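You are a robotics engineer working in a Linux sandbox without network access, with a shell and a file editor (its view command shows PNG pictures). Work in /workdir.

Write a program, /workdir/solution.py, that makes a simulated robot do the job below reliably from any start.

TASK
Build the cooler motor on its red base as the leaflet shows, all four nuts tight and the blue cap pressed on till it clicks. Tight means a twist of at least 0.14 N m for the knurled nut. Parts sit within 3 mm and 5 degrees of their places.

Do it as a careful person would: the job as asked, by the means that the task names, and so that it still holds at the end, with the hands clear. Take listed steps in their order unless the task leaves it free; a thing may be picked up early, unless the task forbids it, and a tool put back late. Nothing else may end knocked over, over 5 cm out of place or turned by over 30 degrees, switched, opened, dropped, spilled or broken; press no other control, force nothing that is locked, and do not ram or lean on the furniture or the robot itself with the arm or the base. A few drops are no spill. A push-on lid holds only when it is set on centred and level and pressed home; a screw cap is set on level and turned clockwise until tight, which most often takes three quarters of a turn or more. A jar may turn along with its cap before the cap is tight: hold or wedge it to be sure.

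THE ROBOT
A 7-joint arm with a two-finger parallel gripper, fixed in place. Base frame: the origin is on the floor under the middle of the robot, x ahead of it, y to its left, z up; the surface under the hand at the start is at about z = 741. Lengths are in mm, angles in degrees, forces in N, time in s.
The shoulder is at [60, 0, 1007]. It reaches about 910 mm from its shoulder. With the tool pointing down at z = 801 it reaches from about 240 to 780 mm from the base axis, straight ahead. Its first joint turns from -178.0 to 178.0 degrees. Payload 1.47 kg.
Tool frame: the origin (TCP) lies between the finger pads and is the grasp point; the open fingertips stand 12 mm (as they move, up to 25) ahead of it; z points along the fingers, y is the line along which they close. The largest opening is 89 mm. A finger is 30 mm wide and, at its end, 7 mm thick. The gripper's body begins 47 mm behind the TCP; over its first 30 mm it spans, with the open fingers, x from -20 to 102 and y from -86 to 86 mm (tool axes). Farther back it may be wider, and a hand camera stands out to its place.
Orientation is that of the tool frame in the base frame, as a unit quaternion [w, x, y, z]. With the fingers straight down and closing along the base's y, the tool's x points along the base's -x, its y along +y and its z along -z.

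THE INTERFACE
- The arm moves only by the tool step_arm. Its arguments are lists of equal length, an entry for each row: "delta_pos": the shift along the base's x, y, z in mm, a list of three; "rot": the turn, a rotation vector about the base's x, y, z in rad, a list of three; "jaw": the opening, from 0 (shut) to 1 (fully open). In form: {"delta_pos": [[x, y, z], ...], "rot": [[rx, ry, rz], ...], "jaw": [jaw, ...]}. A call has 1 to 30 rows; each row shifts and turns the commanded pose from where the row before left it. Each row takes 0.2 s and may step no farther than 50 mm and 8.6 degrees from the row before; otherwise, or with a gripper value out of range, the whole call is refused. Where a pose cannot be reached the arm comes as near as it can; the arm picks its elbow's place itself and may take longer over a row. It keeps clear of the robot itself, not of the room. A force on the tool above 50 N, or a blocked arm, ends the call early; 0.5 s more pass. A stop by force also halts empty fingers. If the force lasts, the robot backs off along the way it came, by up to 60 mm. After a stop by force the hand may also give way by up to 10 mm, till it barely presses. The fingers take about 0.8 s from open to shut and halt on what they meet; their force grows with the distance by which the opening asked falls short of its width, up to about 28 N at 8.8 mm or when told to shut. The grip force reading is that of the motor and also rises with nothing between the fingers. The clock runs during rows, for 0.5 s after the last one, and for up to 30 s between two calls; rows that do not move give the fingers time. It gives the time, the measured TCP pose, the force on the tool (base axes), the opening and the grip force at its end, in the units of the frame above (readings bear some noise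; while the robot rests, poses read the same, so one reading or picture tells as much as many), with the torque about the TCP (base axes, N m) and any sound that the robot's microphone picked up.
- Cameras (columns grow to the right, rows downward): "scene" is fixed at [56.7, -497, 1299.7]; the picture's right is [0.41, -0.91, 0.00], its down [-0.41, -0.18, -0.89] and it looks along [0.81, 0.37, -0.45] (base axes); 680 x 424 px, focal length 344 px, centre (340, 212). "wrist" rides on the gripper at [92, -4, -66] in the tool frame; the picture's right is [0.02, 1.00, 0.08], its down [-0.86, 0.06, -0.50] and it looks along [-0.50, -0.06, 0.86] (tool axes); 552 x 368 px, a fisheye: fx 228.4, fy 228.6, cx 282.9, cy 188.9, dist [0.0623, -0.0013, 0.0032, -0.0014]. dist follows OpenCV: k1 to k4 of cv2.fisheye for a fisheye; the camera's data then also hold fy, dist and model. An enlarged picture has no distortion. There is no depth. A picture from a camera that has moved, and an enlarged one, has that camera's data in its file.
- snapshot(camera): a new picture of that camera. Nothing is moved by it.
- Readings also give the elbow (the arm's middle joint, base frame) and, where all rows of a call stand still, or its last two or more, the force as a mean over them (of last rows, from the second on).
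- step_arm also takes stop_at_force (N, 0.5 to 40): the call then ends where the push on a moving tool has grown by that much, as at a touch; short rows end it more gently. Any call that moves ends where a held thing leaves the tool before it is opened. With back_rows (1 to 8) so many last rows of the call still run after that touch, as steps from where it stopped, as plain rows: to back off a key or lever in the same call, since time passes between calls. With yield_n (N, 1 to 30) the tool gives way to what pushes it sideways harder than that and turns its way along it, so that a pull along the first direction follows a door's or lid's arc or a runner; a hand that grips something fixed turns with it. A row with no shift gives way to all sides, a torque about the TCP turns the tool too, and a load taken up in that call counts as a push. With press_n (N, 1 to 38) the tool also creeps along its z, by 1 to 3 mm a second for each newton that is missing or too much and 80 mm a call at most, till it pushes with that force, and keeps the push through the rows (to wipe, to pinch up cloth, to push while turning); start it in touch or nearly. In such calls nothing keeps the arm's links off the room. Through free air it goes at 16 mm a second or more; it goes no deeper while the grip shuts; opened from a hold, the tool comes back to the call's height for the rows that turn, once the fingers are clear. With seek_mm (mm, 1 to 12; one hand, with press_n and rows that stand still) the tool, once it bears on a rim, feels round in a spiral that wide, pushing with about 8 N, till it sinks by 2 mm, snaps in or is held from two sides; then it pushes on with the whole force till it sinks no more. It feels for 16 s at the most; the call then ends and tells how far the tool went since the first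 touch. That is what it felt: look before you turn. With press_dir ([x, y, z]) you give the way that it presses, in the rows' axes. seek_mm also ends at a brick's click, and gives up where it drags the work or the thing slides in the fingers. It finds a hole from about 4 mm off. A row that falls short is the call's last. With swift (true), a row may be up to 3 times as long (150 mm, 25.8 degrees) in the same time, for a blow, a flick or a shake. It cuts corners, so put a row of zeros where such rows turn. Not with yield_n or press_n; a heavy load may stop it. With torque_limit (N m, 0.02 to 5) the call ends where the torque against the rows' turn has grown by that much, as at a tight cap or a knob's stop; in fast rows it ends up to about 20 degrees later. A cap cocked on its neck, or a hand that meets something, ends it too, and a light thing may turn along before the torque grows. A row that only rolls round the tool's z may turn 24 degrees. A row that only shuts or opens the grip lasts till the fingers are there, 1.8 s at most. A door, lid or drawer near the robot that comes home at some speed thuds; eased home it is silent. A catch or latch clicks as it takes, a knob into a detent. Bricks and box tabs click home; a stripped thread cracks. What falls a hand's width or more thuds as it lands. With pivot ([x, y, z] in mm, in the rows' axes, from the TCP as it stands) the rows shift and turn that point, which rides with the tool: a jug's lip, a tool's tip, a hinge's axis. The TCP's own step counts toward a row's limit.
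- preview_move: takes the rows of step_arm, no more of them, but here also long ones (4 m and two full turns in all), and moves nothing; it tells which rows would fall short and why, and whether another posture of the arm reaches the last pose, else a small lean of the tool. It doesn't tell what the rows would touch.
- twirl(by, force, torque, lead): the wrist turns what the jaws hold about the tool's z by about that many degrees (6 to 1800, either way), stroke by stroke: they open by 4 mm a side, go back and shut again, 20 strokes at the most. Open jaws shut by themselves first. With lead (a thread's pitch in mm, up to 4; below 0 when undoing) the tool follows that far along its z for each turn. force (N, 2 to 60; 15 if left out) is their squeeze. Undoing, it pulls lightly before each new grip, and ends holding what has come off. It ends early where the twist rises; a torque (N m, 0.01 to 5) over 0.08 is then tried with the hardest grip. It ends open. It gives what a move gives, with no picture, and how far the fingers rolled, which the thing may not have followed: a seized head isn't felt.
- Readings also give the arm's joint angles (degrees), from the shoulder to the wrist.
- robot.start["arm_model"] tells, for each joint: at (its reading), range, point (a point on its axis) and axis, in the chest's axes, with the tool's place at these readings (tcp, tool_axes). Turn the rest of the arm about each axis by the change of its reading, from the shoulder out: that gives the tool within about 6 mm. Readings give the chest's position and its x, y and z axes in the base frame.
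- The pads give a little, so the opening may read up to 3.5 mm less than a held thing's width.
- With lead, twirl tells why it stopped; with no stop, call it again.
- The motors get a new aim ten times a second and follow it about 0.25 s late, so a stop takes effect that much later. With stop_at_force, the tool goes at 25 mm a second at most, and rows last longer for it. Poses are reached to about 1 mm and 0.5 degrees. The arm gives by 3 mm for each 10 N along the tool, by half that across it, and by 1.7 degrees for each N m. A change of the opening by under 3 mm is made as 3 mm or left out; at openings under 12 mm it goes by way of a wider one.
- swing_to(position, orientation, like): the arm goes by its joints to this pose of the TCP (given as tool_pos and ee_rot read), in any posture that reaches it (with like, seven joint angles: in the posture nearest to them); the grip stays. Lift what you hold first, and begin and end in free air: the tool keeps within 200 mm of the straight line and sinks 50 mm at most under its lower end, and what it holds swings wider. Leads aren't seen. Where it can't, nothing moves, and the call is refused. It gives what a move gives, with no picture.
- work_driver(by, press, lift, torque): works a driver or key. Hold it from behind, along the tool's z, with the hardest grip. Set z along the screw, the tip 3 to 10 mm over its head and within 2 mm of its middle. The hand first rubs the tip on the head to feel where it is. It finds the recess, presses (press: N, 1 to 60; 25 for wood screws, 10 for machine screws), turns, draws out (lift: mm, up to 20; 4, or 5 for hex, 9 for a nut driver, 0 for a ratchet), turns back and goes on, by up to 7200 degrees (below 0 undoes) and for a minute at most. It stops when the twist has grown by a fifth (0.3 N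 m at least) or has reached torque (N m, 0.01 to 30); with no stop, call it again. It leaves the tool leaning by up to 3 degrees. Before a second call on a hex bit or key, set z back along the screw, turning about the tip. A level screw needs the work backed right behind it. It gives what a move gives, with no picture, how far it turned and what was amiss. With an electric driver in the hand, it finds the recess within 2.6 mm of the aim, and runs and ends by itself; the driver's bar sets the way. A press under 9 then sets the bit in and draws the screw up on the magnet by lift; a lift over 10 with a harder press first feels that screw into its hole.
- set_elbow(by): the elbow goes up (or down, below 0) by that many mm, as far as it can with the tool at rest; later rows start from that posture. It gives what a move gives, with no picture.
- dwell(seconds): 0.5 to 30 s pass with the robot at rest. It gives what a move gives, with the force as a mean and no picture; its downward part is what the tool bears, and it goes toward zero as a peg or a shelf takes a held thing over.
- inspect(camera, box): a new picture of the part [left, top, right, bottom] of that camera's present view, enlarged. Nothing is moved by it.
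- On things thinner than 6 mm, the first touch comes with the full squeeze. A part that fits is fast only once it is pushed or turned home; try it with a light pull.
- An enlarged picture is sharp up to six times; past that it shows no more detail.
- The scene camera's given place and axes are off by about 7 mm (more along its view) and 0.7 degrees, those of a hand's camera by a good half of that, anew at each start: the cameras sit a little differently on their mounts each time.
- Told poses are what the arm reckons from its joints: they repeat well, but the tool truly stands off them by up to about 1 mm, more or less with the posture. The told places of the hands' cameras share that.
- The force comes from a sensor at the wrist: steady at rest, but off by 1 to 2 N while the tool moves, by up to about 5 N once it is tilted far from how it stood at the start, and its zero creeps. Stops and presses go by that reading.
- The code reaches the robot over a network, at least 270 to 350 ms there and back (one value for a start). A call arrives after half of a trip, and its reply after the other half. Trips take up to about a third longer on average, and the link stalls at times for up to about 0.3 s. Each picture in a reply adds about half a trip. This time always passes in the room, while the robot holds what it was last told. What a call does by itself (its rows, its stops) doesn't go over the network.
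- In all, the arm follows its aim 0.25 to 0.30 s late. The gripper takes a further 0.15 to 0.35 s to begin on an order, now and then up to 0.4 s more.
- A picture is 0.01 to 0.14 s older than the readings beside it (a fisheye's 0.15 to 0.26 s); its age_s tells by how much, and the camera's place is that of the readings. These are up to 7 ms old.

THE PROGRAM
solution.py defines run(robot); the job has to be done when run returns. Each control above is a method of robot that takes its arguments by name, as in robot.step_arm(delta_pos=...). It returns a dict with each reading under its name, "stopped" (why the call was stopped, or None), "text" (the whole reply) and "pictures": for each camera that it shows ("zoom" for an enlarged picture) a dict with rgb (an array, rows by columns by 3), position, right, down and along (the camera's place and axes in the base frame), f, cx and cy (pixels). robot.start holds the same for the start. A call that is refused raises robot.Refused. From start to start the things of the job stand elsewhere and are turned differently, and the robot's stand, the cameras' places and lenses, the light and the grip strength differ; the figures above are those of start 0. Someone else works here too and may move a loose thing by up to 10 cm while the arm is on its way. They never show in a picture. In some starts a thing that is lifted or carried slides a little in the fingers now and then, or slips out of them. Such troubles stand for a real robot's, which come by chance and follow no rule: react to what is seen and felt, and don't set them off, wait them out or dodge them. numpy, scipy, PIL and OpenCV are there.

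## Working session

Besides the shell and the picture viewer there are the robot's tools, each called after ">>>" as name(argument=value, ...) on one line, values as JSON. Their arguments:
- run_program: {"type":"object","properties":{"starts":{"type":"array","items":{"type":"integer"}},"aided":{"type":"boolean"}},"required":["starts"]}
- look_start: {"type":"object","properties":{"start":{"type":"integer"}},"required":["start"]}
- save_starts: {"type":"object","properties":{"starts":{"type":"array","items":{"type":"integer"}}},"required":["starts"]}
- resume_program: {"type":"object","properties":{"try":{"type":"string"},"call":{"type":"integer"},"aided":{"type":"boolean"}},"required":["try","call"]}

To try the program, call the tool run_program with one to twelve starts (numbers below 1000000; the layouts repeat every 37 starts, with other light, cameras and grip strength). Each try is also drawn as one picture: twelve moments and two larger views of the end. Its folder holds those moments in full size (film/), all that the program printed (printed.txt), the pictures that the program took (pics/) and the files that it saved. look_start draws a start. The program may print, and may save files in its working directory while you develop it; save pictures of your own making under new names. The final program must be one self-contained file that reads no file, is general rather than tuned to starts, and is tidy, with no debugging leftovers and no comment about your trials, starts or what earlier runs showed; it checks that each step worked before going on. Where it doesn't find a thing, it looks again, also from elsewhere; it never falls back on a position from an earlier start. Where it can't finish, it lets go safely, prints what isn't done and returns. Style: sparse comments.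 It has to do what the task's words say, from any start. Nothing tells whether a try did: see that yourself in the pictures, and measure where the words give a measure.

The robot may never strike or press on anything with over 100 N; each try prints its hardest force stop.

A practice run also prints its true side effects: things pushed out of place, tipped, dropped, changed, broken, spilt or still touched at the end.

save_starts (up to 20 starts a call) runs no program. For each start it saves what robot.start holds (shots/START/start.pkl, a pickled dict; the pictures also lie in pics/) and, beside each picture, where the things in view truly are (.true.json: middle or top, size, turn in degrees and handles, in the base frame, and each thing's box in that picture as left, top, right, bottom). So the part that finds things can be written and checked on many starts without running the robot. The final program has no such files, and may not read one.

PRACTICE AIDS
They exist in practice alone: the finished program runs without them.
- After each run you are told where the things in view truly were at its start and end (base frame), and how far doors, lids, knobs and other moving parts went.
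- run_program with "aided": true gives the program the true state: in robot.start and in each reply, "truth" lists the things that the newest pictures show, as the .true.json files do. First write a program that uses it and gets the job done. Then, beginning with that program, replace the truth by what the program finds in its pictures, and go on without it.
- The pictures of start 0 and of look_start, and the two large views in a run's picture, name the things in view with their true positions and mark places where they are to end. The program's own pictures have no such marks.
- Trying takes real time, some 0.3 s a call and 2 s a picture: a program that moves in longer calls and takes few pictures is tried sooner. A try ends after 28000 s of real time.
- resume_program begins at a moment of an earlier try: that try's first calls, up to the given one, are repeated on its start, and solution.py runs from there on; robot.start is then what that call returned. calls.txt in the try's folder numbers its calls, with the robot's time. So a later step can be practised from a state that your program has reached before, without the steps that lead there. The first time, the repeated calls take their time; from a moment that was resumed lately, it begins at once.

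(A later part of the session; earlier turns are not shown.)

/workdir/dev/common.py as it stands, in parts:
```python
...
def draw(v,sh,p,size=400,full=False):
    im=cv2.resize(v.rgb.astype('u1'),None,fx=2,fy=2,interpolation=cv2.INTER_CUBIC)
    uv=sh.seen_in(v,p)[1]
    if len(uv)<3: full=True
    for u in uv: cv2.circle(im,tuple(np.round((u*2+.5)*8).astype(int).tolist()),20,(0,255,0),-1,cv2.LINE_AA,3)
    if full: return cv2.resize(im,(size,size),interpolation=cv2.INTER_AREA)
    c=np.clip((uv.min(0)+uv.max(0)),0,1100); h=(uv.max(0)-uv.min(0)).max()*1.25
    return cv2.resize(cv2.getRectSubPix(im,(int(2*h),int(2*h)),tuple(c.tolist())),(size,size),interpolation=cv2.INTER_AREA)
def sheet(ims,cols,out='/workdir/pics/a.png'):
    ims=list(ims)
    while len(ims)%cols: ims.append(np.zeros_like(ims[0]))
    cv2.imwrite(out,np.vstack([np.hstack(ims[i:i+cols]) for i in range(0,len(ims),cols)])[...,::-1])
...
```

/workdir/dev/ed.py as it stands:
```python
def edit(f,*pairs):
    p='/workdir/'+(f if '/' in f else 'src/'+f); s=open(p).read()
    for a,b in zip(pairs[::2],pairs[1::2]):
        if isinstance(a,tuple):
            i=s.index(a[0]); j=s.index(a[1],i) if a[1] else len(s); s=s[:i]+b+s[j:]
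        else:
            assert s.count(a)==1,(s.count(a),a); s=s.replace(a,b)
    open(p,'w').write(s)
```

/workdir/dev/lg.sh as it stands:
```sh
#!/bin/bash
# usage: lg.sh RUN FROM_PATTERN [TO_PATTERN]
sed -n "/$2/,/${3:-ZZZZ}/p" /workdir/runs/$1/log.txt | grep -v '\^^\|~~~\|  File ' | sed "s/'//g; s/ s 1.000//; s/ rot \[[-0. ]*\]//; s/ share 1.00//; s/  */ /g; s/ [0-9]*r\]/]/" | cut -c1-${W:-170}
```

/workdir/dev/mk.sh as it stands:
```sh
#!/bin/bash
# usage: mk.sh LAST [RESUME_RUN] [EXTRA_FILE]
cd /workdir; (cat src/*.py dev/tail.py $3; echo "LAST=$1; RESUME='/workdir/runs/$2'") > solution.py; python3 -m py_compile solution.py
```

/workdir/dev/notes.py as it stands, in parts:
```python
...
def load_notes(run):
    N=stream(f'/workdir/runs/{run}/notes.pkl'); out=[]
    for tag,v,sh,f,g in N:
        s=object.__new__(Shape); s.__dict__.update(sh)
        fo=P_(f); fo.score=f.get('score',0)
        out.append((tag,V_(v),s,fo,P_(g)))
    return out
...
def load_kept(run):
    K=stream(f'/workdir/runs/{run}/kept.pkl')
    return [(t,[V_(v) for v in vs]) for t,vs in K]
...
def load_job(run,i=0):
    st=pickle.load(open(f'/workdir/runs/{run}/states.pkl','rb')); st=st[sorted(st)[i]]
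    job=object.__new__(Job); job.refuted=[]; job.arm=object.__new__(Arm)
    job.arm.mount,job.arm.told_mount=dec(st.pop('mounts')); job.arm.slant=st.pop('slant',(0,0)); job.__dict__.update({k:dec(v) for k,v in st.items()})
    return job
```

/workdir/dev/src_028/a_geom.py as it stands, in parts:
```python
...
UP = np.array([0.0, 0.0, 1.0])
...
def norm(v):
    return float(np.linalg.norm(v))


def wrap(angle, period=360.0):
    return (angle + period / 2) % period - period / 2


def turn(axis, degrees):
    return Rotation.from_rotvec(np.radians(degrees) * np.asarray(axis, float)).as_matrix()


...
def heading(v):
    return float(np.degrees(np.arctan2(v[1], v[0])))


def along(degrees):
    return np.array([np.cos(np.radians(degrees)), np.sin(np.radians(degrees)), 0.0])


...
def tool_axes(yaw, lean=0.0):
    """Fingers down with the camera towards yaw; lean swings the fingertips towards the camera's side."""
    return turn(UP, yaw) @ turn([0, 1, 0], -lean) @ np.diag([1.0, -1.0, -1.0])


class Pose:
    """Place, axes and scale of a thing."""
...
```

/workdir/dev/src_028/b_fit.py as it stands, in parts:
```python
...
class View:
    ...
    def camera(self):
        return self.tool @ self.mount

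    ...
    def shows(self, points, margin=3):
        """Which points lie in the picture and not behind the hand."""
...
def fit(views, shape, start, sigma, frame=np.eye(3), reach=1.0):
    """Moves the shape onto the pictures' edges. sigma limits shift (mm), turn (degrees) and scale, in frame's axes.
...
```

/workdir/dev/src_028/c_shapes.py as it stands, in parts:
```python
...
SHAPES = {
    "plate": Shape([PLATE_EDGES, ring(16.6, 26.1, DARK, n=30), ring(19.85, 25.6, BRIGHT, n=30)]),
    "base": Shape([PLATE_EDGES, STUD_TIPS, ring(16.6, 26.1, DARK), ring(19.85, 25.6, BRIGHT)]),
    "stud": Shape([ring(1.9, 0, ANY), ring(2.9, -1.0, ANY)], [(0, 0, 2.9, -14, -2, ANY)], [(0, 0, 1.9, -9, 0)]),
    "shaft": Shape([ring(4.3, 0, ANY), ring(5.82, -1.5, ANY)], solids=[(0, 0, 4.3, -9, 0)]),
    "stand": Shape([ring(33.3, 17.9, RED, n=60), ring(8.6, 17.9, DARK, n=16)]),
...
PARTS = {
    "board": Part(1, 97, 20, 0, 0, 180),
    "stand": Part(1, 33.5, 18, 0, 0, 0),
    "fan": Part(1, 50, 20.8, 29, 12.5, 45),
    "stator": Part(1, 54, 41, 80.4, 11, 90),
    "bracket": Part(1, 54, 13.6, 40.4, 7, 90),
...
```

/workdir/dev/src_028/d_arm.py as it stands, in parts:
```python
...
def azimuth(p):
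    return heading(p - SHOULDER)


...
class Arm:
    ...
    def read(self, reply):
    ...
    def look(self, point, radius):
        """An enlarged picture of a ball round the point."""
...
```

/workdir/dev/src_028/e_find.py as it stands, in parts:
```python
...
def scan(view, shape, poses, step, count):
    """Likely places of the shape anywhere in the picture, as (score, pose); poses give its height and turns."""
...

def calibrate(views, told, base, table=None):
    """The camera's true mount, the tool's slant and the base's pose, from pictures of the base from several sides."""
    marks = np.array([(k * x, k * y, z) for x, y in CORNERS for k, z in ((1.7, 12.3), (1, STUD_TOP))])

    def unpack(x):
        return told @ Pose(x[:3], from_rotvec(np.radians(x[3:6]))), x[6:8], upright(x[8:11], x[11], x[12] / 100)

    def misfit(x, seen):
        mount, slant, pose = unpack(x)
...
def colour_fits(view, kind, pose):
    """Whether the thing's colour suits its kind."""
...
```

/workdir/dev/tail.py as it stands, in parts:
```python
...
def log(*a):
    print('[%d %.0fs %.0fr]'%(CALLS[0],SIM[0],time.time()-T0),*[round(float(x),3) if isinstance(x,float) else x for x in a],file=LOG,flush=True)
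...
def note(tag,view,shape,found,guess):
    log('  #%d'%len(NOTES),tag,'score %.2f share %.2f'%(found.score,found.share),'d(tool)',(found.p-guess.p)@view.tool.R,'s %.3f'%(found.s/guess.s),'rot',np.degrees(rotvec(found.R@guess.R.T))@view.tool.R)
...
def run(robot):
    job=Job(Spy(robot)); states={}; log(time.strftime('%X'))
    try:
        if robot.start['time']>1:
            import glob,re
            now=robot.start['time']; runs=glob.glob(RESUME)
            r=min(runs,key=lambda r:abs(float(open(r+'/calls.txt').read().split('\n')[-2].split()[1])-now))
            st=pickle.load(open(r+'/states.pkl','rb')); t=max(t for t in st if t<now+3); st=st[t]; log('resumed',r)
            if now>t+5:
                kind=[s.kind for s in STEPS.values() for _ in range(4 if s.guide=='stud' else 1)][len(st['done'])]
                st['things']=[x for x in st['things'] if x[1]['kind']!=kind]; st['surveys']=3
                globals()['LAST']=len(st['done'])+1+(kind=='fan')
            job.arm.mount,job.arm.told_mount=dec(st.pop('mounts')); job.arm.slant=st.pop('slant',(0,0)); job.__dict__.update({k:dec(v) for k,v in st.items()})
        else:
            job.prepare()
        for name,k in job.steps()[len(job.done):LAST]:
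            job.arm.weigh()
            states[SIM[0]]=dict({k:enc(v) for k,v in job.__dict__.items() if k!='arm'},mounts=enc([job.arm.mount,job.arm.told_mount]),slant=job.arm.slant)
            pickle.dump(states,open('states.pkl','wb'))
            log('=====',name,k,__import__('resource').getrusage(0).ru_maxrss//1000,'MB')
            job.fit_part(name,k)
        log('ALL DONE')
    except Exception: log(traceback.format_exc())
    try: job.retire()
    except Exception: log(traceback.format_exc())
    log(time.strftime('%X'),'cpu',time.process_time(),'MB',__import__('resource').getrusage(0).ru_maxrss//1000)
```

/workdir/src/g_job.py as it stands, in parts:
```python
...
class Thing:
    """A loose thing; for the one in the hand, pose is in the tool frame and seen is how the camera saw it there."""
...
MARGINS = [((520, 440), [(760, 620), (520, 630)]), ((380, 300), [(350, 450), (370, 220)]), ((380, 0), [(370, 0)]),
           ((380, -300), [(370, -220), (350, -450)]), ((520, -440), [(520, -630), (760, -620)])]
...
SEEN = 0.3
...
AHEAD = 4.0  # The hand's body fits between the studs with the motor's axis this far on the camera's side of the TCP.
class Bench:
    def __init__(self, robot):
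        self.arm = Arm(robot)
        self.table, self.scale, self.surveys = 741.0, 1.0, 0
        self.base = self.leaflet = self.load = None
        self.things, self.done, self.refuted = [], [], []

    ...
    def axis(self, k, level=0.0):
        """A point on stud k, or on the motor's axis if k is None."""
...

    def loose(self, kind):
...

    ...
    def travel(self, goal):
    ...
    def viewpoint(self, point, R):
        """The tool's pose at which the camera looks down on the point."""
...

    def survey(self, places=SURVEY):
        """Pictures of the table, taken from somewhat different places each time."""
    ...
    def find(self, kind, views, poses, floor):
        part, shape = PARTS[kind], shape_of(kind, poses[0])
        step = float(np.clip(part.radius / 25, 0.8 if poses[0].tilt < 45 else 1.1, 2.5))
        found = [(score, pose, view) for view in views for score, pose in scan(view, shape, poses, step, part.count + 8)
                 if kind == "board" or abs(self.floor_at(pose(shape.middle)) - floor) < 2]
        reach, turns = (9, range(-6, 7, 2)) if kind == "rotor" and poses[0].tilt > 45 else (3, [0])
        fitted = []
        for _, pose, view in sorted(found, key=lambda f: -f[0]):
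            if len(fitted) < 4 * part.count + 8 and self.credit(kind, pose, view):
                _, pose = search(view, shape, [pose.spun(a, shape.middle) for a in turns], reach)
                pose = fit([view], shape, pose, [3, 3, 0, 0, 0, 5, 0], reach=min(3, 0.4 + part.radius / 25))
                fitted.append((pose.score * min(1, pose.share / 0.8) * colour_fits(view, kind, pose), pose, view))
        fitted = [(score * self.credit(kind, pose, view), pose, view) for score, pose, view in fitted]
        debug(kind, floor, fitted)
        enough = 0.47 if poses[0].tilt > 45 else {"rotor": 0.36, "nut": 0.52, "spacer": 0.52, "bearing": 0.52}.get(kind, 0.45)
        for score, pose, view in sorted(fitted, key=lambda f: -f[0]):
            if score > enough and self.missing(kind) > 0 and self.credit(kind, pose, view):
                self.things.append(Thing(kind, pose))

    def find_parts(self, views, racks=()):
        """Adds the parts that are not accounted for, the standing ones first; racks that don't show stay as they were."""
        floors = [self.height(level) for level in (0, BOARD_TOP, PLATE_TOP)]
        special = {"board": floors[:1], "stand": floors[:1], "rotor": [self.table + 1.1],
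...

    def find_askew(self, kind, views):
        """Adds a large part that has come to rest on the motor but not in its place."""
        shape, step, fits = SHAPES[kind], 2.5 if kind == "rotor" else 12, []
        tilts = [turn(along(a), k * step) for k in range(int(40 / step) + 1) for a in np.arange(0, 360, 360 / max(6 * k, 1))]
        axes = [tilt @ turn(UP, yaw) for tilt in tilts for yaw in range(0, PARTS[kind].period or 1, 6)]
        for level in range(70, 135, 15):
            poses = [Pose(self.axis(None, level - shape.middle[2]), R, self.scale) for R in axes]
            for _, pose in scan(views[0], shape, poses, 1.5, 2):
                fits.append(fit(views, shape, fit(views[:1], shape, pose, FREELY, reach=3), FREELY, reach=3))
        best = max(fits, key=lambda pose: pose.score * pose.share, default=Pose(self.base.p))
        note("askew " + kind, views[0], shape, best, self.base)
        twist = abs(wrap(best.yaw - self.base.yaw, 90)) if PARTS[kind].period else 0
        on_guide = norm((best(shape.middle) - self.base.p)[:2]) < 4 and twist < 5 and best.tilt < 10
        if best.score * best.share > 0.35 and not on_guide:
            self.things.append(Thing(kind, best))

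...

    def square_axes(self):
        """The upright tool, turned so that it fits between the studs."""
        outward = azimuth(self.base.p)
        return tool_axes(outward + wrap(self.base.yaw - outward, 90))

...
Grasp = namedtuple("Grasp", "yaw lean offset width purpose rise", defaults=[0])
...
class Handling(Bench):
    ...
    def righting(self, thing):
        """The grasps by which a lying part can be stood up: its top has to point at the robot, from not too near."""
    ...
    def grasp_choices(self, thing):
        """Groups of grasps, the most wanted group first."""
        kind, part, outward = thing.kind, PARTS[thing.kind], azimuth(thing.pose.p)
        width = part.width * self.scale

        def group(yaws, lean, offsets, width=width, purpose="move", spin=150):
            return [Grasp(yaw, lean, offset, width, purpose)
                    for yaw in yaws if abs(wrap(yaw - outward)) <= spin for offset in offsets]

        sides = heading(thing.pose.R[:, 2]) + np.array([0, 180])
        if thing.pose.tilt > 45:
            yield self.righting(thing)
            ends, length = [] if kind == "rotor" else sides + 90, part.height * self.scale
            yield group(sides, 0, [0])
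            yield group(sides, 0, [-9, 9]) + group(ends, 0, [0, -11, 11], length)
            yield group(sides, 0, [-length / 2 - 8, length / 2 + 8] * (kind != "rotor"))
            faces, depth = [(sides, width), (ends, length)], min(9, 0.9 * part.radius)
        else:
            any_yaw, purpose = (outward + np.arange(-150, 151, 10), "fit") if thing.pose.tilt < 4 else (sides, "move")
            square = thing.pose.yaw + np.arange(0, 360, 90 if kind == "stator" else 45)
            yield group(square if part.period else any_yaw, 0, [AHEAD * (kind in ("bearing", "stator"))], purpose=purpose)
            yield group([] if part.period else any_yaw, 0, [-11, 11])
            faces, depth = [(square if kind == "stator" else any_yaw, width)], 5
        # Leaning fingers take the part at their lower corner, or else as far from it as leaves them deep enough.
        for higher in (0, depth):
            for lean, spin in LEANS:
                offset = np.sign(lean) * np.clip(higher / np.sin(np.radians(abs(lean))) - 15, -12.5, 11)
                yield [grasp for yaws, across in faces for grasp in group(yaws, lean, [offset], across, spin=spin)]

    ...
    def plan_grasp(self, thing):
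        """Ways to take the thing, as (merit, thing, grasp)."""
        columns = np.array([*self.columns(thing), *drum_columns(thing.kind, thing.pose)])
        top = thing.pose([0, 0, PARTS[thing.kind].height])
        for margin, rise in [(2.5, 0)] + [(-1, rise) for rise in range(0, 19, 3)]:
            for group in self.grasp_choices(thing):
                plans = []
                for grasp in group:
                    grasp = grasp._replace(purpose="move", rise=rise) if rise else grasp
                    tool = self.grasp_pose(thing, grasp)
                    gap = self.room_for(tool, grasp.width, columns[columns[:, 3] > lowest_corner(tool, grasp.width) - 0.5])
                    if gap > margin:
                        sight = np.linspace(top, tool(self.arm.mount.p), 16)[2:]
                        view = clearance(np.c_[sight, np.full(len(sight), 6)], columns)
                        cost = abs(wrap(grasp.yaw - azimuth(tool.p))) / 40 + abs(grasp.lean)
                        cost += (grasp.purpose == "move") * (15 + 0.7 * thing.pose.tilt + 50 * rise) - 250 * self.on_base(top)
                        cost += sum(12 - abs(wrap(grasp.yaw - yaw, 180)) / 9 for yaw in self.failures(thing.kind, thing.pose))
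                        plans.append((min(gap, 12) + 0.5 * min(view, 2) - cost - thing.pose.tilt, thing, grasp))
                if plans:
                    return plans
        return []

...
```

```bash
cd /workdir; ls runs | tail -3; for r in $(ls runs | tail -2); do W=130 dev/lg.sh $r resumed | grep -v "things\|carry\|  push"; done
```

```text
028_start55
029_start37
030_start20
[1 0s] resumed /workdir/runs/028_start37
[2 1196s] ===== rotor None 98 MB
[4 1198s] #0 base score 0.65 d(tool) [ 0.12 0.04 -0. ] rot [0. 0. 0.06]
[4 1198s] TROUBLE no rotor is found within reach
[6 1200s] #1 base score 0.65 d(tool) [ 0.07 -0.02 0. ] rot [-0. -0. -0.02]
[30 1262s] #2 askew rotor score 0.39 d(tool) [-10.22 -3.48 -36.86] rot [ 6.67 -24.33 1.55]
[30 1262s] ODD rotor [613. -40.] level 95 tilt 24 from base [15. -6.]
[30 1262s] pick rotor [588.03 -30.06 776.66] 25 -19.748 0 0.0 11.864 move 0
[32 1294s] #3 spot rotor score 0.37 d(tool) [0.08 0.36 0. ] rot [ 0. 0. -0.38]
[36 1302s] #4 spot rotor score 0.42 share 0.86 d(tool) [0.5 0.07 0. ] rot [ 0. 0. -0.05]
[37 1303s] grip 0 11.5 28.1 [-0.4 -0.7 -0.1] [-40.02 -0.05 110.98]
[38 1303s] #5 hand rotor score 0.41 share 0.73 d(tool) [ 0.07 -0.09 -0.63] rot [ 0.08 -0.58 -0. ]
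[40 1310s] #6 hand rotor score 0.16 share 0.75 d(tool) [ 0.55 -0.29 0.33] rot [ 0.01 -0.13 -0. ]
[41 1310s] #7 hand rotor score 0.66 share 0.84 d(tool) [18.34 -0.2 8.64] rot [-0.06 12.88 -0.01]
[41 1310s] SLID [18.34 -0.2 8.64] [-0.06 12.88 -0.01] 0.663 0.413
[43 1314s] #8 hand rotor score 0.62 share 0.84 d(tool) [-0.32 -0.51 -0.1 ] rot [ 0.2 -0.42 -0. ]
[44 1318s] set down [ 510.98 -383.82 740.83] [ 0.04 -0.26 7.82] [-28.7, 21.1, -12.6, 110.7, 7.5, 36.4, -5.2] [-0.5 -1. -2.4]
[46 1322s] pick rotor [ 510.98 -383.82 740.83] 0 -40.401 0 0.0 11.864 fit 0
[48 1325s] #9 spot rotor score 0.70 d(tool) [0.34 0.25 0. ]
[52 1333s] #10 spot rotor score 0.59 d(tool) [-0.39 -0.07 0. ]
[53 1335s] grip 0 11.5 28.0 [-0.3 -0.2 0.1] [ 0.45 -0.1 119.71]
[54 1335s] #11 hand rotor score 0.57 share 0.89 d(tool) [ 0.06 -0.55 -0.25] rot [ 0.12 -0.4 -0. ]
[56 1342s] #12 recheck score 0.67 d(tool) [ 0.11 0.06 -0. ] rot [ 0. -0. 0.01]
[57 1342s] #13 hand rotor score 0.63 share 0.89 d(tool) [ 0.28 0.01 -0.53] rot [-0.02 -0.26 -0. ]
[59 1347s] down 46.0 45.627 [-0.54 -0.81] [0.4 0.2 0.1]
[60 1349s] down 26.0 25.509 [-0.19 -0.69] [ 1.1 0.1 -0.2]
[61 1350s] down 18.9 20.184 [ 0.21 -0.99] [-0.2 0.2 1.9]
[64 1354s] #14 fitted rotor score 0.64 d(tool) [-0. -0. -0.65]
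[64 1354s] seat 20.184 None 0.647 
[64 1354s] ALL DONE
[65 1358s] 04:31:14 cpu 104.037 MB 184
[1 0s] resumed /workdir/runs/027_start20
[2 1205s] ===== bracket None 99 MB
[6 1211s] #0 base score 0.64 d(tool) [-0.05 -0.02 0. ] rot [0. 0. 0.03]
[7 1211s] #1 shaft score 0.82 d(tool) [ 0. -0.16 0.01] s 0.992
[7 1211s] TROUBLE no bracket is found within reach
[9 1213s] #2 base score 0.64 d(tool) [ 0. 0. -0.] rot [-0. -0. -0.02]
[10 1213s] #3 shaft score 0.80 d(tool) [ 0.03 -0.17 0.01] s 0.990
[35 1266s] #4 askew bracket score 0.75 d(tool) [ 0.75 3.11 -69.5 ] rot [ 0.17 -0.1 -62.68]
[35 1266s] pick bracket [614.98 -41.44 800.71] 0 15.73 35 -12.5 41.285 move 0
[38 1302s] #5 spot bracket score 0.71 d(tool) [ 0.16 -0.17 0.11] rot [-0.1 -0. 0.14]
[43 1311s] #6 spot bracket score 0.59 share 0.78 d(tool) [0.12 0.09 0.08] rot [ 0.02 0. -0.04]
[44 1314s] grip 0 40.9 27.7 [-0.9 1. -0.3] [-17.3 -0.03 31.74]
[45 1314s] #7 hand bracket score 0.58 share 0.80 d(tool) [ 0.33 -0.25 -0.17] rot [-0.04 0.06 -0.04]
[47 1321s] #8 hand bracket score 0.67 share 0.80 d(tool) [ 0.06 -0.12 -0.13] rot [-0.04 0.02 -0.15]
[48 1325s] set down [ 484.8 -189.13 731.2 ] [ 0.54 0.13 -0.82] [2.8, 24.6, -32.0, 153.3, -22.5, -32.2, 24.3] [-2.1 0.9 0.7]
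[49 1326s] pick bracket [ 484.8 -189.13 731.2 ] 0 351.095 0 0.0 41.285 fit 0
[51 1331s] #9 spot bracket score 0.73 share 0.97 d(tool) [ 0.36 -0.26 -0. ] rot [-0. 0. -0.19]
[55 1339s] #10 spot bracket score 0.74 share 0.90 d(tool) [ 0.01 -0.31 -0. ] rot [ 0. -0. 0.01]
[56 1342s] grip 0 41.2 27.8 [-1. 0.4 1.9] [ 0.45 -0. 31.65]
[57 1342s] #11 hand bracket score 0.73 share 0.92 d(tool) [ 0.12 -0.23 0.17] rot [ 0.05 -0.26 0.24]
[59 1348s] #12 recheck score 0.55 share 0.98 d(tool) [0.12 0.09 0. ] rot [ 0. -0. 0.08]
[60 1348s] #13 hand bracket score 0.59 share 0.92 d(tool) [-0.07 -0.09 0.07] rot [-0.03 0.05 -0.1 ]
[62 1353s] down 142.3 141.94 [0.02 0.26] [ 0.1 0. -0.2]
[63 1355s] down 122.3 121.488 [-0.83 0.25] [-0.3 -0.3 -0.4]
[64 1359s] down 82.2 83.52 [0.07 0.35] [0. 0.6 3.1]
[67 1363s] #14 fitted bracket score 0.53 d(tool) [ 0. -0.14 -0.29] rot [ 0. -0. 0.31]
[67 1363s] seat 83.52 None 0.286 
[67 1363s] ALL DONE
[68 1368s] 04:45:53 cpu 48.26 MB 198
```

```bash
cd /workdir && cat > /tmp/e.py <<'E'
exec(open('/workdir/dev/ed.py').read())
edit('g_job.py','best.share > 0.35 and','best.share > SEEN and')
edit('dev/tail.py',
'''key=lambda r:abs(float(open(r+'/calls.txt').read().split('\\n')[-2].split()[1])-now))''',
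'''key=lambda r:min(abs(float(t)-now) for t in [open(r+'/calls.txt').read().split('\\n')[-2].split()[1]]+re.findall(r' (\\d+)s \\d+r\\] SLIP True',open(r+'/log.txt').read())[-1:]))''')
E
python3 /tmp/e.py; dev/mk.sh 20 '028_start[234][489]'; ls -d runs/028_start[234][489]
```

```text
runs/028_start24
runs/028_start38
runs/028_start39
runs/028_start44
```

>>> resume_program(try="028_start24", call=536, aided=true)

```text
start 24: the program ran to its end; ended at 1473 s after 199 calls; force stops 0; side effects: none; picture: runs/031_start24/film.png
truly, at the start (base frame, mm): motor base middle [680.0, 43.0, 796.0], turned -77.0 degrees; sealed bearing middle [761.0, 129.0, 747.0], turned -84.0 degrees; sealed bearing middle [801.0, 196.0, 747.0], turned -64.0 degrees; stud spacer middle [546.0, 270.0, 766.0], turned -87.0 degrees; stud spacer middle [549.0, 240.0, 766.0], turned -8.0 degrees; stud spacer middle [556.0, 200.0, 766.0], turned -73.0 degrees; stud spacer middle [556.0, 124.0, 766.0], turned -75.0 degrees; stud spacer middle [629.0, 257.0, 766.0], turned 94.0 degrees; stud spacer middle [595.0, 236.0, 766.0], turned -111.0 degrees; stud spacer middle [588.0, 183.0, 766.0], turned 105.0 degrees; stud spacer middle [573.0, 147.0, 766.0], turned -81.0 degrees; rewound stator middle [552.0, -89.0, 764.0], turned -70.0 degrees; motor rotor middle [655.0, -228.0, 809.0], turned -89.0 degrees; bearing bracket middle [769.0, -141.0, 749.0], turned -104.0 degrees; shaft sleeve middle [813.0, 254.0, 751.0], turned -85.0 degrees; cooling fan middle [819.0, -276.0, 753.0], turned -92.0 degrees
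truly, at the end (base frame, mm): motor base middle [680.0, 43.0, 796.0], turned -77.0 degrees; sealed bearing middle [801.0, 196.0, 747.0], turned -64.0 degrees; stud spacer middle [655.0, 4.0, 815.0], turned -83.0 degrees; stud spacer middle [705.0, 82.0, 815.0], turned -78.0 degrees; stud spacer middle [641.0, 68.0, 815.0], turned -177.0 degrees; stud spacer middle [720.0, 18.0, 815.0], turned -96.0 degrees; stud spacer middle [705.0, 83.0, 769.0], turned 35.0 degrees; stud spacer middle [720.0, 18.0, 769.0], turned -167.0 degrees; rewound stator middle [680.0, 43.0, 792.0], turned -77.0 degrees; motor rotor middle [679.0, 43.0, 830.0], turned -55.0 degrees; bearing bracket middle [681.0, 43.0, 836.0], turned 13.0 degrees; shaft sleeve middle [813.0, 254.0, 751.0], turned -85.0 degrees; cooling fan middle [819.0, -276.0, 753.0], turned -92.0 degrees; knurled nut middle [698.0, 140.0, 748.0], turned -94.0 degrees; knurled nut middle [700.0, 178.0, 748.0], turned -100.0 degrees; knurled nut middle [678.0, 223.0, 748.0], turned -110.0 degrees
```

>>> resume_program(try="028_start39", call=428, aided=true)

```text
start 39: the program ran to its end; ended at 1057 s after 76 calls; force stops 0; side effects: none; picture: runs/032_start39/film.png
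truly, at the start (base frame, mm): motor base middle [641.0, -14.0, 791.0], turned -119.0 degrees; sealed bearing middle [740.0, 70.0, 742.0], turned -89.0 degrees; sealed bearing middle [811.0, 125.0, 742.0], turned -79.0 degrees; stud spacer middle [467.0, 232.0, 761.0], turned -68.0 degrees; stud spacer middle [468.0, 192.0, 761.0], turned 148.0 degrees; stud spacer middle [471.0, 166.0, 761.0], turned -115.0 degrees; stud spacer middle [477.0, 124.0, 761.0], turned -98.0 degrees; stud spacer middle [515.0, 245.0, 761.0], turned -11.0 degrees; stud spacer middle [542.0, 207.0, 761.0], turned 164.0 degrees; stud spacer middle [511.0, 145.0, 761.0], turned 179.0 degrees; stud spacer middle [511.0, 109.0, 761.0], turned -55.0 degrees; rewound stator middle [557.0, -206.0, 758.0], turned -104.0 degrees; motor rotor middle [582.0, -355.0, 805.0], turned -83.0 degrees; bearing bracket middle [710.0, -193.0, 744.0], turned -73.0 degrees; shaft sleeve middle [689.0, 154.0, 746.0], turned -99.0 degrees; cooling fan middle [793.0, -332.0, 748.0], turned -92.0 degrees
truly, at the end (base frame, mm): motor base middle [641.0, -14.0, 791.0], turned -119.0 degrees; sealed bearing middle [811.0, 125.0, 742.0], turned -79.0 degrees; stud spacer middle [653.0, -59.0, 764.0], turned -109.0 degrees; stud spacer middle [468.0, 192.0, 761.0], turned 148.0 degrees; stud spacer middle [471.0, 166.0, 761.0], turned -115.0 degrees; stud spacer middle [477.0, 124.0, 761.0], turned -98.0 degrees; stud spacer middle [686.0, -1.0, 764.0], turned -11.0 degrees; stud spacer middle [785.0, -112.0, 743.0], turned 56.0 degrees; stud spacer middle [629.0, 31.0, 764.0], turned 131.0 degrees; stud spacer middle [596.0, -26.0, 764.0], turned -59.0 degrees; rewound stator middle [642.0, -14.0, 787.0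], turned -119.0 degrees; motor rotor middle [640.0, -14.0, 824.0], turned 126.0 degrees; bearing bracket middle [710.0, -193.0, 744.0], turned -73.0 degrees; shaft sleeve middle [689.0, 154.0, 746.0], turned -99.0 degrees; cooling fan middle [793.0, -332.0, 748.0], turned -92.0 degrees; knurled nut middle [713.0, 256.0, 743.0], turned -113.0 degrees
```

>>> resume_program(try="028_start38", call=1016, aided=true)

```text
start 38: the program ran to its end; ended at 2874 s after 416 calls; force stops 0; side effects: none; picture: runs/033_start38/film.png
truly, at the start (base frame, mm): motor base middle [606.0, -10.0, 795.0], turned -92.0 degrees; sealed bearing middle [790.0, 80.0, 748.0], turned -96.0 degrees; sealed bearing middle [721.0, 239.0, 748.0], turned -72.0 degrees; stud spacer middle [591.0, 227.0, 766.0], turned -148.0 degrees; stud spacer middle [583.0, 200.0, 766.0], turned -143.0 degrees; stud spacer middle [571.0, 122.0, 766.0], turned -133.0 degrees; stud spacer middle [586.0, 102.0, 766.0], turned 175.0 degrees; stud spacer middle [626.0, 231.0, 766.0], turned 17.0 degrees; stud spacer middle [622.0, 192.0, 766.0], turned -137.0 degrees; stud spacer middle [609.0, 152.0, 766.0], turned 134.0 degrees; stud spacer middle [638.0, 105.0, 766.0], turned -107.0 degrees; rewound stator middle [471.0, -82.0, 764.0], turned -81.0 degrees; motor rotor middle [604.0, -361.0, 760.0], turned -121.0 degrees; bearing bracket middle [688.0, -221.0, 750.0], turned -92.0 degrees; shaft sleeve middle [727.0, 121.0, 752.0], turned -78.0 degrees; cooling fan middle [779.0, -322.0, 754.0], turned -81.0 degrees
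truly, at the end (base frame, mm): motor base middle [606.0, -10.0, 795.0], turned -92.0 degrees; sealed bearing middle [606.0, -10.0, 838.0], turned -75.0 degrees; stud spacer middle [572.0, -41.0, 814.0], turned 177.0 degrees; stud spacer middle [575.0, 24.0, 814.0], turned -155.0 degrees; stud spacer middle [574.0, 24.0, 769.0], turned 15.0 degrees; rewound stator middle [605.0, -9.0, 791.0], turned -2.0 degrees; motor rotor middle [606.0, -9.0, 828.0], turned 24.0 degrees; bearing bracket middle [606.0, -10.0, 834.0], turned -92.0 degrees; shaft sleeve middle [627.0, 60.0, 755.0], turned -168.0 degrees; cooling fan middle [779.0, -322.0, 754.0], turned -81.0 degrees; knurled nut middle [636.0, -43.0, 839.0], turned 55.0 degrees; knurled nut middle [575.0, 24.0, 839.0], turned 171.0 degrees; knurled nut middle [572.0, -40.0, 839.0], turned -169.0 degrees; knurled nut middle [639.0, 21.0, 839.0], turned 45.0 degrees; shaft cap middle [684.0, 140.0, 752.0], turned -76.0 degrees; peg board middle [603.0, 160.0, 753.0], turned -93.0 degrees
```

>>> resume_program(try="028_start44", call=1304, aided=true)

```text
start 44: the program ran to its end; ended at 2824 s after 95 calls; force stops 0; side effects: wm spacer2 was dropped, not set down; picture: runs/034_start44/film.png
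truly, at the start (base frame, mm): motor base middle [597.0, -114.0, 801.0], turned -69.0 degrees; sealed bearing middle [800.0, -31.0, 754.0], turned -75.0 degrees; sealed bearing middle [795.0, 62.0, 754.0], turned -123.0 degrees; stud spacer middle [492.0, 188.0, 772.0], turned 159.0 degrees; stud spacer middle [534.0, 151.0, 772.0], turned 115.0 degrees; stud spacer middle [566.0, 125.0, 772.0], turned 140.0 degrees; stud spacer middle [586.0, 81.0, 772.0], turned 86.0 degrees; stud spacer middle [547.0, 233.0, 772.0], turned -4.0 degrees; stud spacer middle [558.0, 180.0, 772.0], turned -77.0 degrees; stud spacer middle [591.0, 174.0, 772.0], turned 7.0 degrees; stud spacer middle [599.0, 110.0, 772.0], turned 19.0 degrees; rewound stator middle [638.0, -251.0, 770.0], turned -84.0 degrees; motor rotor middle [514.0, -360.0, 814.0], turned 178.0 degrees; bearing bracket middle [743.0, -236.0, 756.0], turned -74.0 degrees; shaft sleeve middle [734.0, 77.0, 758.0], turned -90.0 degrees; cooling fan middle [625.0, -389.0, 760.0], turned -105.0 degrees
truly, at the end (base frame, mm): motor base middle [597.0, -114.0, 801.0], turned -70.0 degrees; sealed bearing middle [597.0, -115.0, 843.0], turned -72.0 degrees; stud spacer middle [556.0, -96.0, 819.0], turned 108.0 degrees; stud spacer middle [578.0, -155.0, 819.0], turned 59.0 degrees; stud spacer middle [615.0, -74.0, 819.0], turned 111.0 degrees; stud spacer middle [578.0, -155.0, 775.0], turned -85.0 degrees; stud spacer middle [556.0, -96.0, 775.0], turned -97.0 degrees; stud spacer middle [637.0, -133.0, 819.0], turned -42.0 degrees; rewound stator middle [596.0, -114.0, 797.0], turned -70.0 degrees; motor rotor middle [597.0, -114.0, 832.0], turned -123.0 degrees; bearing bracket middle [597.0, -115.0, 839.0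], turned -70.0 degrees; shaft sleeve middle [734.0, 77.0, 758.0], turned -90.0 degrees; cooling fan middle [625.0, -390.0, 760.0], turned -101.0 degrees; knurled nut middle [578.0, -155.0, 843.0], turned -53.0 degrees; knurled nut middle [615.0, -74.0, 843.0], turned 116.0 degrees; knurled nut middle [589.0, -341.0, 758.0], turned 72.0 degrees
```

```bash
cd /workdir; for r in $(ls runs | tail -4); do W=120 dev/lg.sh $r resumed | grep "resumed\|pick\|\] grip\|TROUBLE\|DONE\|set down\|spot\|UNSEEN\|ODD\|\*\|Error" | head -32; done
```

```text
[1 0s] resumed /workdir/runs/028_start24
[5 1064s] TROUBLE no bracket is found within reach
[28 1094s] UNSEEN bracket [ 700. -218.] level 18 tilt 12 from base [ -37. -250.]
[28 1094s] pick bracket [ 698.66 -218.2 742.47] 0 291.746 0 0.0 41.861 fit 0
[31 1112s] #4 spot bracket score 0.34 d(tool) [ 0.25 -1. -0. ] rot [ 0. 0. -0.1]
[36 1123s] grip INEXACT 9.513 42.0 27.5 [0.5 0.1 0.9] [-0.64 -0.01 40.93]
[40 1132s] set down [ 630.24 -290.55 742.47] [ 0.5 0.04 -6.8 ] [-29.9, 45.9, 3.9, 82.3, -3.5, 51.7, 2.2] [ 1. -0.2 -0.2]
[41 1133s] pick bracket [ 630.24 -290.55 742.47] 0 333.08 0 0.0 41.861 fit 0
[43 1136s] #7 spot bracket score 0.80 d(tool) [ 2.43 -0.17 -0.01] rot [ 0. -0. 0.67]
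[47 1144s] #8 spot bracket score 0.67 share 0.90 d(tool) [-0.09 -0.05 0. ] rot [0. 0. 0.06]
[48 1147s] grip 0 42.0 26.8 [1.2 0.4 0.7] [-0.11 0.03 31.92]
[50 1151s] * {stopped: stopped in row 16: the held thing left the tool; the commanded pose is, heard: thud}
[50 1151s] TROUBLE the part slipped out of the fingers
[74 1186s] UNSEEN bracket [656. -90.] level 17 tilt 14 from base [ -51. -120.]
[74 1186s] pick bracket [655.17 -91.12 742.47] 0 286.781 0 0.0 41.861 fit 0
[77 1205s] #12 spot bracket score 0.24 d(tool) [-1.2 -1.46 -0. ] rot [ 0. 0. -2.9]
[77 1205s] TROUBLE the bracket is not where it was
[120 1308s] UNSEEN bracket [656. -90.] level 17 tilt 14 from base [ -51. -120.]
[120 1308s] TROUBLE no bracket is found within reach
[143 1347s] UNSEEN bracket [656. -90.] level 17 tilt 14 from base [ -51. -120.]
[143 1347s] pick bracket [655.05 -90.89 742.47] 0 286.624 0 0.0 41.861 fit 0
[146 1365s] #18 spot bracket score 0.31 d(tool) [ 0.41 -2.61 -0.01] rot [ 0. 0.01 -3.22]
[151 1375s] * {stopped: stopped in row 1: the held thing left the tool; the commanded pose is }
[151 1375s] grip INEXACT 11.413 0.0 17.3 [ 0.8 -0.1 0.6] [-0.06 -0.01 42.84]
[152 1377s] TROUBLE the fingers did not close on the bracket
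[175 1409s] pick bracket [682.78 -95.87 742.47] 0 249.527 0 0.0 41.861 fit 0
[178 1428s] #21 spot bracket score 0.72 d(tool) [-0.3 -0.18 0. ] rot [ 0. -0. -0.03]
[182 1436s] #22 spot bracket score 0.71 share 0.77 d(tool) [ 0.38 0.37 -0. ] rot [-0. 0. 0.07]
[183 1439s] grip 0 42.0 27.6 [0.3 0.2 0.6] [ 0.08 0.01 32.03]
[198 1468s] ALL DONE
[1 0s] resumed /workdir/runs/028_start39
[5 894s] TROUBLE no rotor is found within reach
[27 922s] UNSEEN rotor [ 577. -410.] level 25 tilt 90 from base [-363. -132.]
[27 922s] pick rotor [ 603.64 -473.28 765.11] 100 292.646 0 0 12.153 move 0
[30 961s] #2 spot rotor score 0.62 d(tool) [-0.35 0.33 -0. ] rot [-0. 0. 0.56]
[34 969s] #3 spot rotor score 0.40 d(tool) [ 0.89 1.03 -0. ] rot [ 0. -0. -0.47]
[35 971s] grip 0 11.3 27.8 [-0.9 0.6 0.5] [66.16 -0. 0.35]
[39 980s] set down [ 601.29 -541.3 765.11] [ 0.79 -0.18 -0.23] [-44.9, 61.8, 0.0, 55.4, -0.2, 62.6, 0.1] [ 0.3 -0.5 -1.7
[40 982s] pick rotor [ 601.29 -541.3 765.11] 100 -45.005 55 -15 12.153 right 0
[42 986s] #6 spot rotor score 0.75 share 0.81 d(tool) [-3.82 -4.1 -5.48] rot [-0.19 0. 0.13]
[46 995s] #7 spot rotor score 0.47 share 0.99 d(tool) [-0.92 0.44 -1.31] rot [ 0.26 0. -0.18]
[47 997s] grip 0 11.5 27.7 [-0.4 0.2 -0.1] [44.65 -0. 66.48]
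[54 1012s] set down [ 581.62 -354.49 736.61] [0.39 0.14 1.43] [-63.7, 62.1, 27.8, 58.9, 15.8, 80.9, 63.1] [-1.4 -0.9 -2.
[56 1016s] pick rotor [ 581.62 -354.49 736.61] 0 -34.2 0 0.0 12.153 fit 0
[59 1023s] #12 spot rotor score 0.70 d(tool) [-0.21 -0.06 0. ]
[63 1031s] #13 spot rotor score 0.62 d(tool) [-0.75 0.53 -0. ]
[64 1033s] grip 0 11.5 27.8 [ 0. -0.4 0.1] [ -0.81 -0.07 122.05]
[75 1053s] ALL DONE
[1 0s] resumed /workdir/runs/028_start38
[5 2097s] TROUBLE no sleeve is found within reach
[28 2127s] ODD sleeve [627. 60.] level 12 tilt 46 from base [18. 69.]
[28 2127s] pick sleeve [630.95 60.15 742.76] 0 76.014 0 -11 18.659 move 3
[31 2142s] #4 spot sleeve score 0.23 d(tool) [ 0.21 3.05 -0. ]
[31 2142s] TROUBLE the sleeve is not where it was
[69 2207s] UNSEEN sleeve [627. 60.] level 12 tilt 46 from base [18. 69.]
[69 2207s] TROUBLE no sleeve is found within reach
[92 2249s] ODD sleeve [627. 60.] level 12 tilt 46 from base [18. 69.]
[92 2249s] pick sleeve [631.72 59.74 742.76] 0 75.965 0 -11 18.659 move 3
[95 2264s] #9 spot sleeve score 0.24 d(tool) [-0.38 2.45 -0.02]
[95 2264s] TROUBLE the sleeve is not where it was
[133 2329s] UNSEEN sleeve [627. 60.] level 12 tilt 46 from base [18. 69.]
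[133 2329s] TROUBLE no sleeve is found within reach
[156 2370s] ODD sleeve [627. 60.] level 12 tilt 46 from base [18. 69.]
[156 2370s] pick sleeve [630.76 60.01 742.76] 0 76.002 0 -11 18.659 move 3
[159 2385s] #14 spot sleeve score 0.26 d(tool) [-0.04 3.17 -0.01]
[159 2385s] TROUBLE the sleeve is not where it was
[197 2450s] UNSEEN sleeve [627. 60.] level 12 tilt 46 from base [18. 69.]
[197 2450s] TROUBLE no sleeve is found within reach
[220 2490s] ODD sleeve [627. 60.] level 12 tilt 46 from base [18. 69.]
[220 2490s] pick sleeve [630.96 60.59 742.76] 0 76.058 0 -11 18.659 move 3
[223 2504s] #19 spot sleeve score 0.23 d(tool) [-0.82 3.49 -0.01]
[223 2504s] TROUBLE the sleeve is not where it was
[245 2535s] ODD sleeve [627. 60.] level 12 tilt 46 from base [18. 69.]
[245 2535s] pick sleeve [630.8 60.23 742.76] 0 96.023 0 -11 18.659 move 3
[248 2550s] #22 spot sleeve score 0.22 d(tool) [-1.41 3.15 -0.02]
[248 2550s] TROUBLE the sleeve is not where it was
[286 2616s] UNSEEN sleeve [627. 60.] level 12 tilt 46 from base [18. 69.]
[286 2616s] TROUBLE no sleeve is found within reach
[309 2657s] ODD sleeve [627. 60.] level 12 tilt 46 from base [18. 69.]
[309 2657s] pick sleeve [631.4 59.69 742.76] 0 -84.036 28 -4.35 18.659 move 0
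[1 0s] resumed /workdir/runs/028_start44
[5 2600s] TROUBLE no nut is found within reach
[28 2630s] pick nut [845.53 -99.12 758.47] 90 355.667 20 11.0 11.765 move 0
[31 2652s] #4 spot nut score 0.75 d(tool) [-0.12 -1.18 -0.05] rot [-1.83 -0. 5.05]
[35 2660s] #5 spot nut score 0.87 d(tool) [-0.08 0.49 -0.03] rot [ 0.1 -0. -0.28]
[36 2662s] grip 0 11.6 27.7 [ 1.3 0.5 -0.6] [10.75 5.91 25.78]
[39 2671s] set down [760.92 -76.63 758.47] [-0.22 -0.23 0.09] [-28.8, 53.5, 24.2, 77.0, -0.7, 44.4, -68.5] [ 0.8 0.2 -0.
[40 2672s] pick nut [760.92 -76.63 758.47] 90 -36.0 55 -15 19.162 right 0
[43 2680s] #7 spot nut score 0.82 d(tool) [-0.22 0.64 -0.31] rot [-0.18 -0. 0.12]
[48 2688s] #8 spot nut score 0.72 d(tool) [-0.1 0.76 -0.14] rot [-0.23 -0. 0.16]
[49 2691s] grip 0 17.5 27.9 [ 0.5 0.7 -0.7] [-1.81 0. 29.18]
[52 2700s] set down [700. -0. 748.94] [ 1.02 -0.16 6.97] [-27.0, 63.0, 27.1, 60.5, 8.9, 73.2, 65.4] [ 1.4 0.5 -0.1]
[53 2702s] pick nut [700. -0. 748.94] 0 -0.0 0 0.0 19.162 fit 0
[56 2709s] #10 spot nut score 0.89 d(tool) [-0.54 0.71 0. ]
[60 2717s] #11 spot nut score 0.92 d(tool) [ 0.12 -0.23 -0. ]
[61 2719s] grip 0 18.8 27.7 [ 1. 0.5 -0.8] [ 0.21 -0.01 29.97]
[85 2804s] * {stopped: stopped in row 12: the torque grew by the amount asked; the commanded }
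[93 2816s] ALL DONE
```

```bash
cd /workdir && cat > /tmp/e.py <<'E'
exec(open('/workdir/dev/ed.py').read())
edit('e_find.py',
'''def calibrate(views''','''def fit_askew(views, kind, point, depths, scale):
    """The pose of a part that may be tilted, from pictures from two sides; its middle is at one of the depths."""
    shape, fits, sigma = SHAPES[kind], [], [5, 5, 8, 8, 8, 8, 0]
    step, count = (2.5, 17) if kind == "rotor" else (12, 4 if PARTS[kind].period else 6)
    tilts = [turn(along(a), k * step) for k in range(count) for a in np.arange(0, 360, 360 / max(6 * k, 1))]
    axes = [tilt @ turn(UP, yaw) for tilt in tilts for yaw in range(0, PARTS[kind].period or 1, 6)]
    grain = float(np.clip(PARTS[kind].radius / 15, 0.6, 1.5))
    for depth in depths:
        poses = [Pose(point - (depth + shape.middle[2]) * UP, R, scale) for R in axes]
        for _, pose in scan(views[0], shape, poses, grain, 2):
            fits.append(fit(views, shape, fit(views[:1], shape, pose, sigma, reach=2 * grain), sigma, reach=2 * grain))
            fits[-1].score *= min(1.0, fits[-1].share / 0.9)
    return max(fits, key=lambda pose: pose.score, default=Pose(point))


def calibrate(views''')
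edit('g_job.py',
('    def find_askew(self','    def square_axes'),
'''    def find_askew(self, kind, point, radius, depths, enough):
        """Adds a part that rests on something near the point, unless it is on its guide."""
        outward, views = azimuth(point), []
        for side in (0, 90):
            self.travel(self.viewpoint(point + side * along(outward + 110) + 190 * UP, tool_axes(outward)))
            views.append(self.arm.look(point, radius))
        pose = fit_askew(views, kind, point, depths, self.scale)
        note("askew " + kind, views[0], SHAPES[kind], pose, Pose(point))
        note("askew " + kind, views[1], SHAPES[kind], pose, Pose(point))
        twist = abs(wrap(pose.yaw - self.base.yaw, 90)) if PARTS[kind].period == 90 else 0
        on_guide = norm((pose(SHAPES[kind].middle) - self.base.p)[:2]) < 4 and twist < 5 and pose.tilt < 10
        if pose.score > enough and not on_guide and colour_fits(views[0], kind, pose):
            self.things.append(Thing(kind, pose))

    def look_again(self, wanted):
        """Surveys the table; for a part that doesn't show, tries the nearest miss, the motor and the table's margins."""
        views, racks = self.survey(), self.loose("board") + self.loose("stand")
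        self.things, self.misses = [], []
        self.find_parts(views, racks)
        if self.loose(wanted):
            return
        misses = [thing.pose for thing in self.misses if thing.kind == wanted]
        if misses:
            point = max(misses, key=lambda pose: pose.score * pose.share)(SHAPES[wanted].middle)
            self.find_askew(wanted, point, PARTS[wanted].radius + PARTS[wanted].height / 2 + 15, range(-18, 7, 6), 0.45)
        if not self.loose(wanted) and wanted in ("stator", "rotor", "bracket"):
            self.find_askew(wanted, self.axis(None, 105), 95, range(-25, 36, 15), SEEN)
        if not self.loose(wanted):
            self.find_parts(self.survey(MARGINS))
        self.refuted = []

''',
'''                self.things.append(Thing(kind, pose))

    def find_parts''','''                self.things.append(Thing(kind, pose))
            elif score > 0:
                self.misses.append(Thing(kind, pose))

    def find_parts''',
'self.things, self.done, self.refuted = [], [], []','self.things, self.done, self.refuted, self.misses = [], [], [], []',
'''        def group(yaws, lean, offsets, width=width, purpose="move", spin=150):
            return [Grasp(yaw, lean, offset, width, purpose)
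''','''        def group(yaws, lean, offsets, width=width, purpose="move", spin=150, rise=0):
            return [Grasp(yaw, lean, offset, width, purpose, rise)
''',
('''        sides = heading(thing.pose.R[:, 2]) + np.array([0, 180])
''','''            ends, length'''),'''        tilt, sides = thing.pose.tilt, heading(thing.pose.R[:, 2]) + np.array([0, 180])
        if tilt > 45:
            yield self.righting(thing) if tilt > 85 else []
''',
('''            any_yaw, purpose = ''','''            yield group([] if part.period'''),
'''            any_yaw, purpose = (outward + np.arange(-150, 151, 10), "fit") if tilt < 4 else (sides, "move")
            square = thing.pose.yaw + np.arange(0, 360, 90 if kind == "stator" else 45)
            if purpose == "move" and kind in ("bracket", "fan"):
                rise = -15 * np.sin(np.radians(tilt))
                yield group(sides[:1], -tilt, [0], rise=rise) + group(sides[1:], tilt, [0], rise=rise)
            yield group(square if part.period else any_yaw, 0, [AHEAD * (kind in ("bearing", "stator"))], purpose=purpose)
''',
'''rise=rise) if rise else grasp''','''rise=grasp.rise + rise) if rise else grasp''')
E
python3 /tmp/e.py; cat > /tmp/k2.py <<'E'
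exec(open('/workdir/dev/notes.py').read())
ims=[]
for run,kind,ids in (('031_start24','bracket',(4,)),('031_start24','bracket',(12,18)),('033_start38','sleeve',(4,9,22))):
    N=load_notes(run); job=load_job(run,-1); K=[k for k in load_kept(run) if k[0]=='survey' and len(k[1])==11]
    for i in ids:
        tag,v,sh,f,g=N[i]; p=g(SHAPES[kind].middle); k=K[0 if i<10 else 1]
        w=max([w for w in k[1] if w.shows(p[None],30)[0]],key=lambda w:norm((w.camera.p-v.camera.p)[:2]))
        t0=time.time(); q=fit_askew([v,w],kind,p,range(-18,7,6),job.scale)
        th=Thing(kind,q); job.things=[t for t in job.things if t.kind!=kind]+[th]; pl=job.plan_grasp(th)
        print(tag,round(q.score,2),q([0,0,PARTS[kind].height/2])-[0,0,job.table],round(q.tilt),colour_fits(v,kind,q),round(time.time()-t0),pl and np.round([x for x in max(pl,key=lambda p:p[0])[2] if not isinstance(x,str)],1))
        ims+=[draw(v,SHAPES[kind],q,300),draw(w,SHAPES[kind],q,300)]
sheet(ims,6)
E
python3 /tmp/k2.py
```

```text
spot bracket 0.81 [ 699.74 -218.56   15.12] 12 True 24 [335.9   0.    0.   41.9   0. ]
spot bracket 0.67 [656.76 -89.74  16.51] 14 True 23 [290.   14.2   0.   41.9  -3.7]
spot bracket 0.66 [656.7  -89.92  16.76] 14 True 24 [289.8  14.3   0.   41.9  -3.7]
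spot sleeve 0.61 [626.6   61.24  13.86] 45 True 3 [ 77.1   0.  -11.   17.5  12. ]
spot sleeve 0.6 [626.25  60.91  13.09] 45 True 3 [ 76.9   0.  -11.   17.5  12. ]
spot sleeve 0.51 [626.65  60.95  11.58] 46 True 3 [ 76.3   0.  -11.   17.5  12. ]
```

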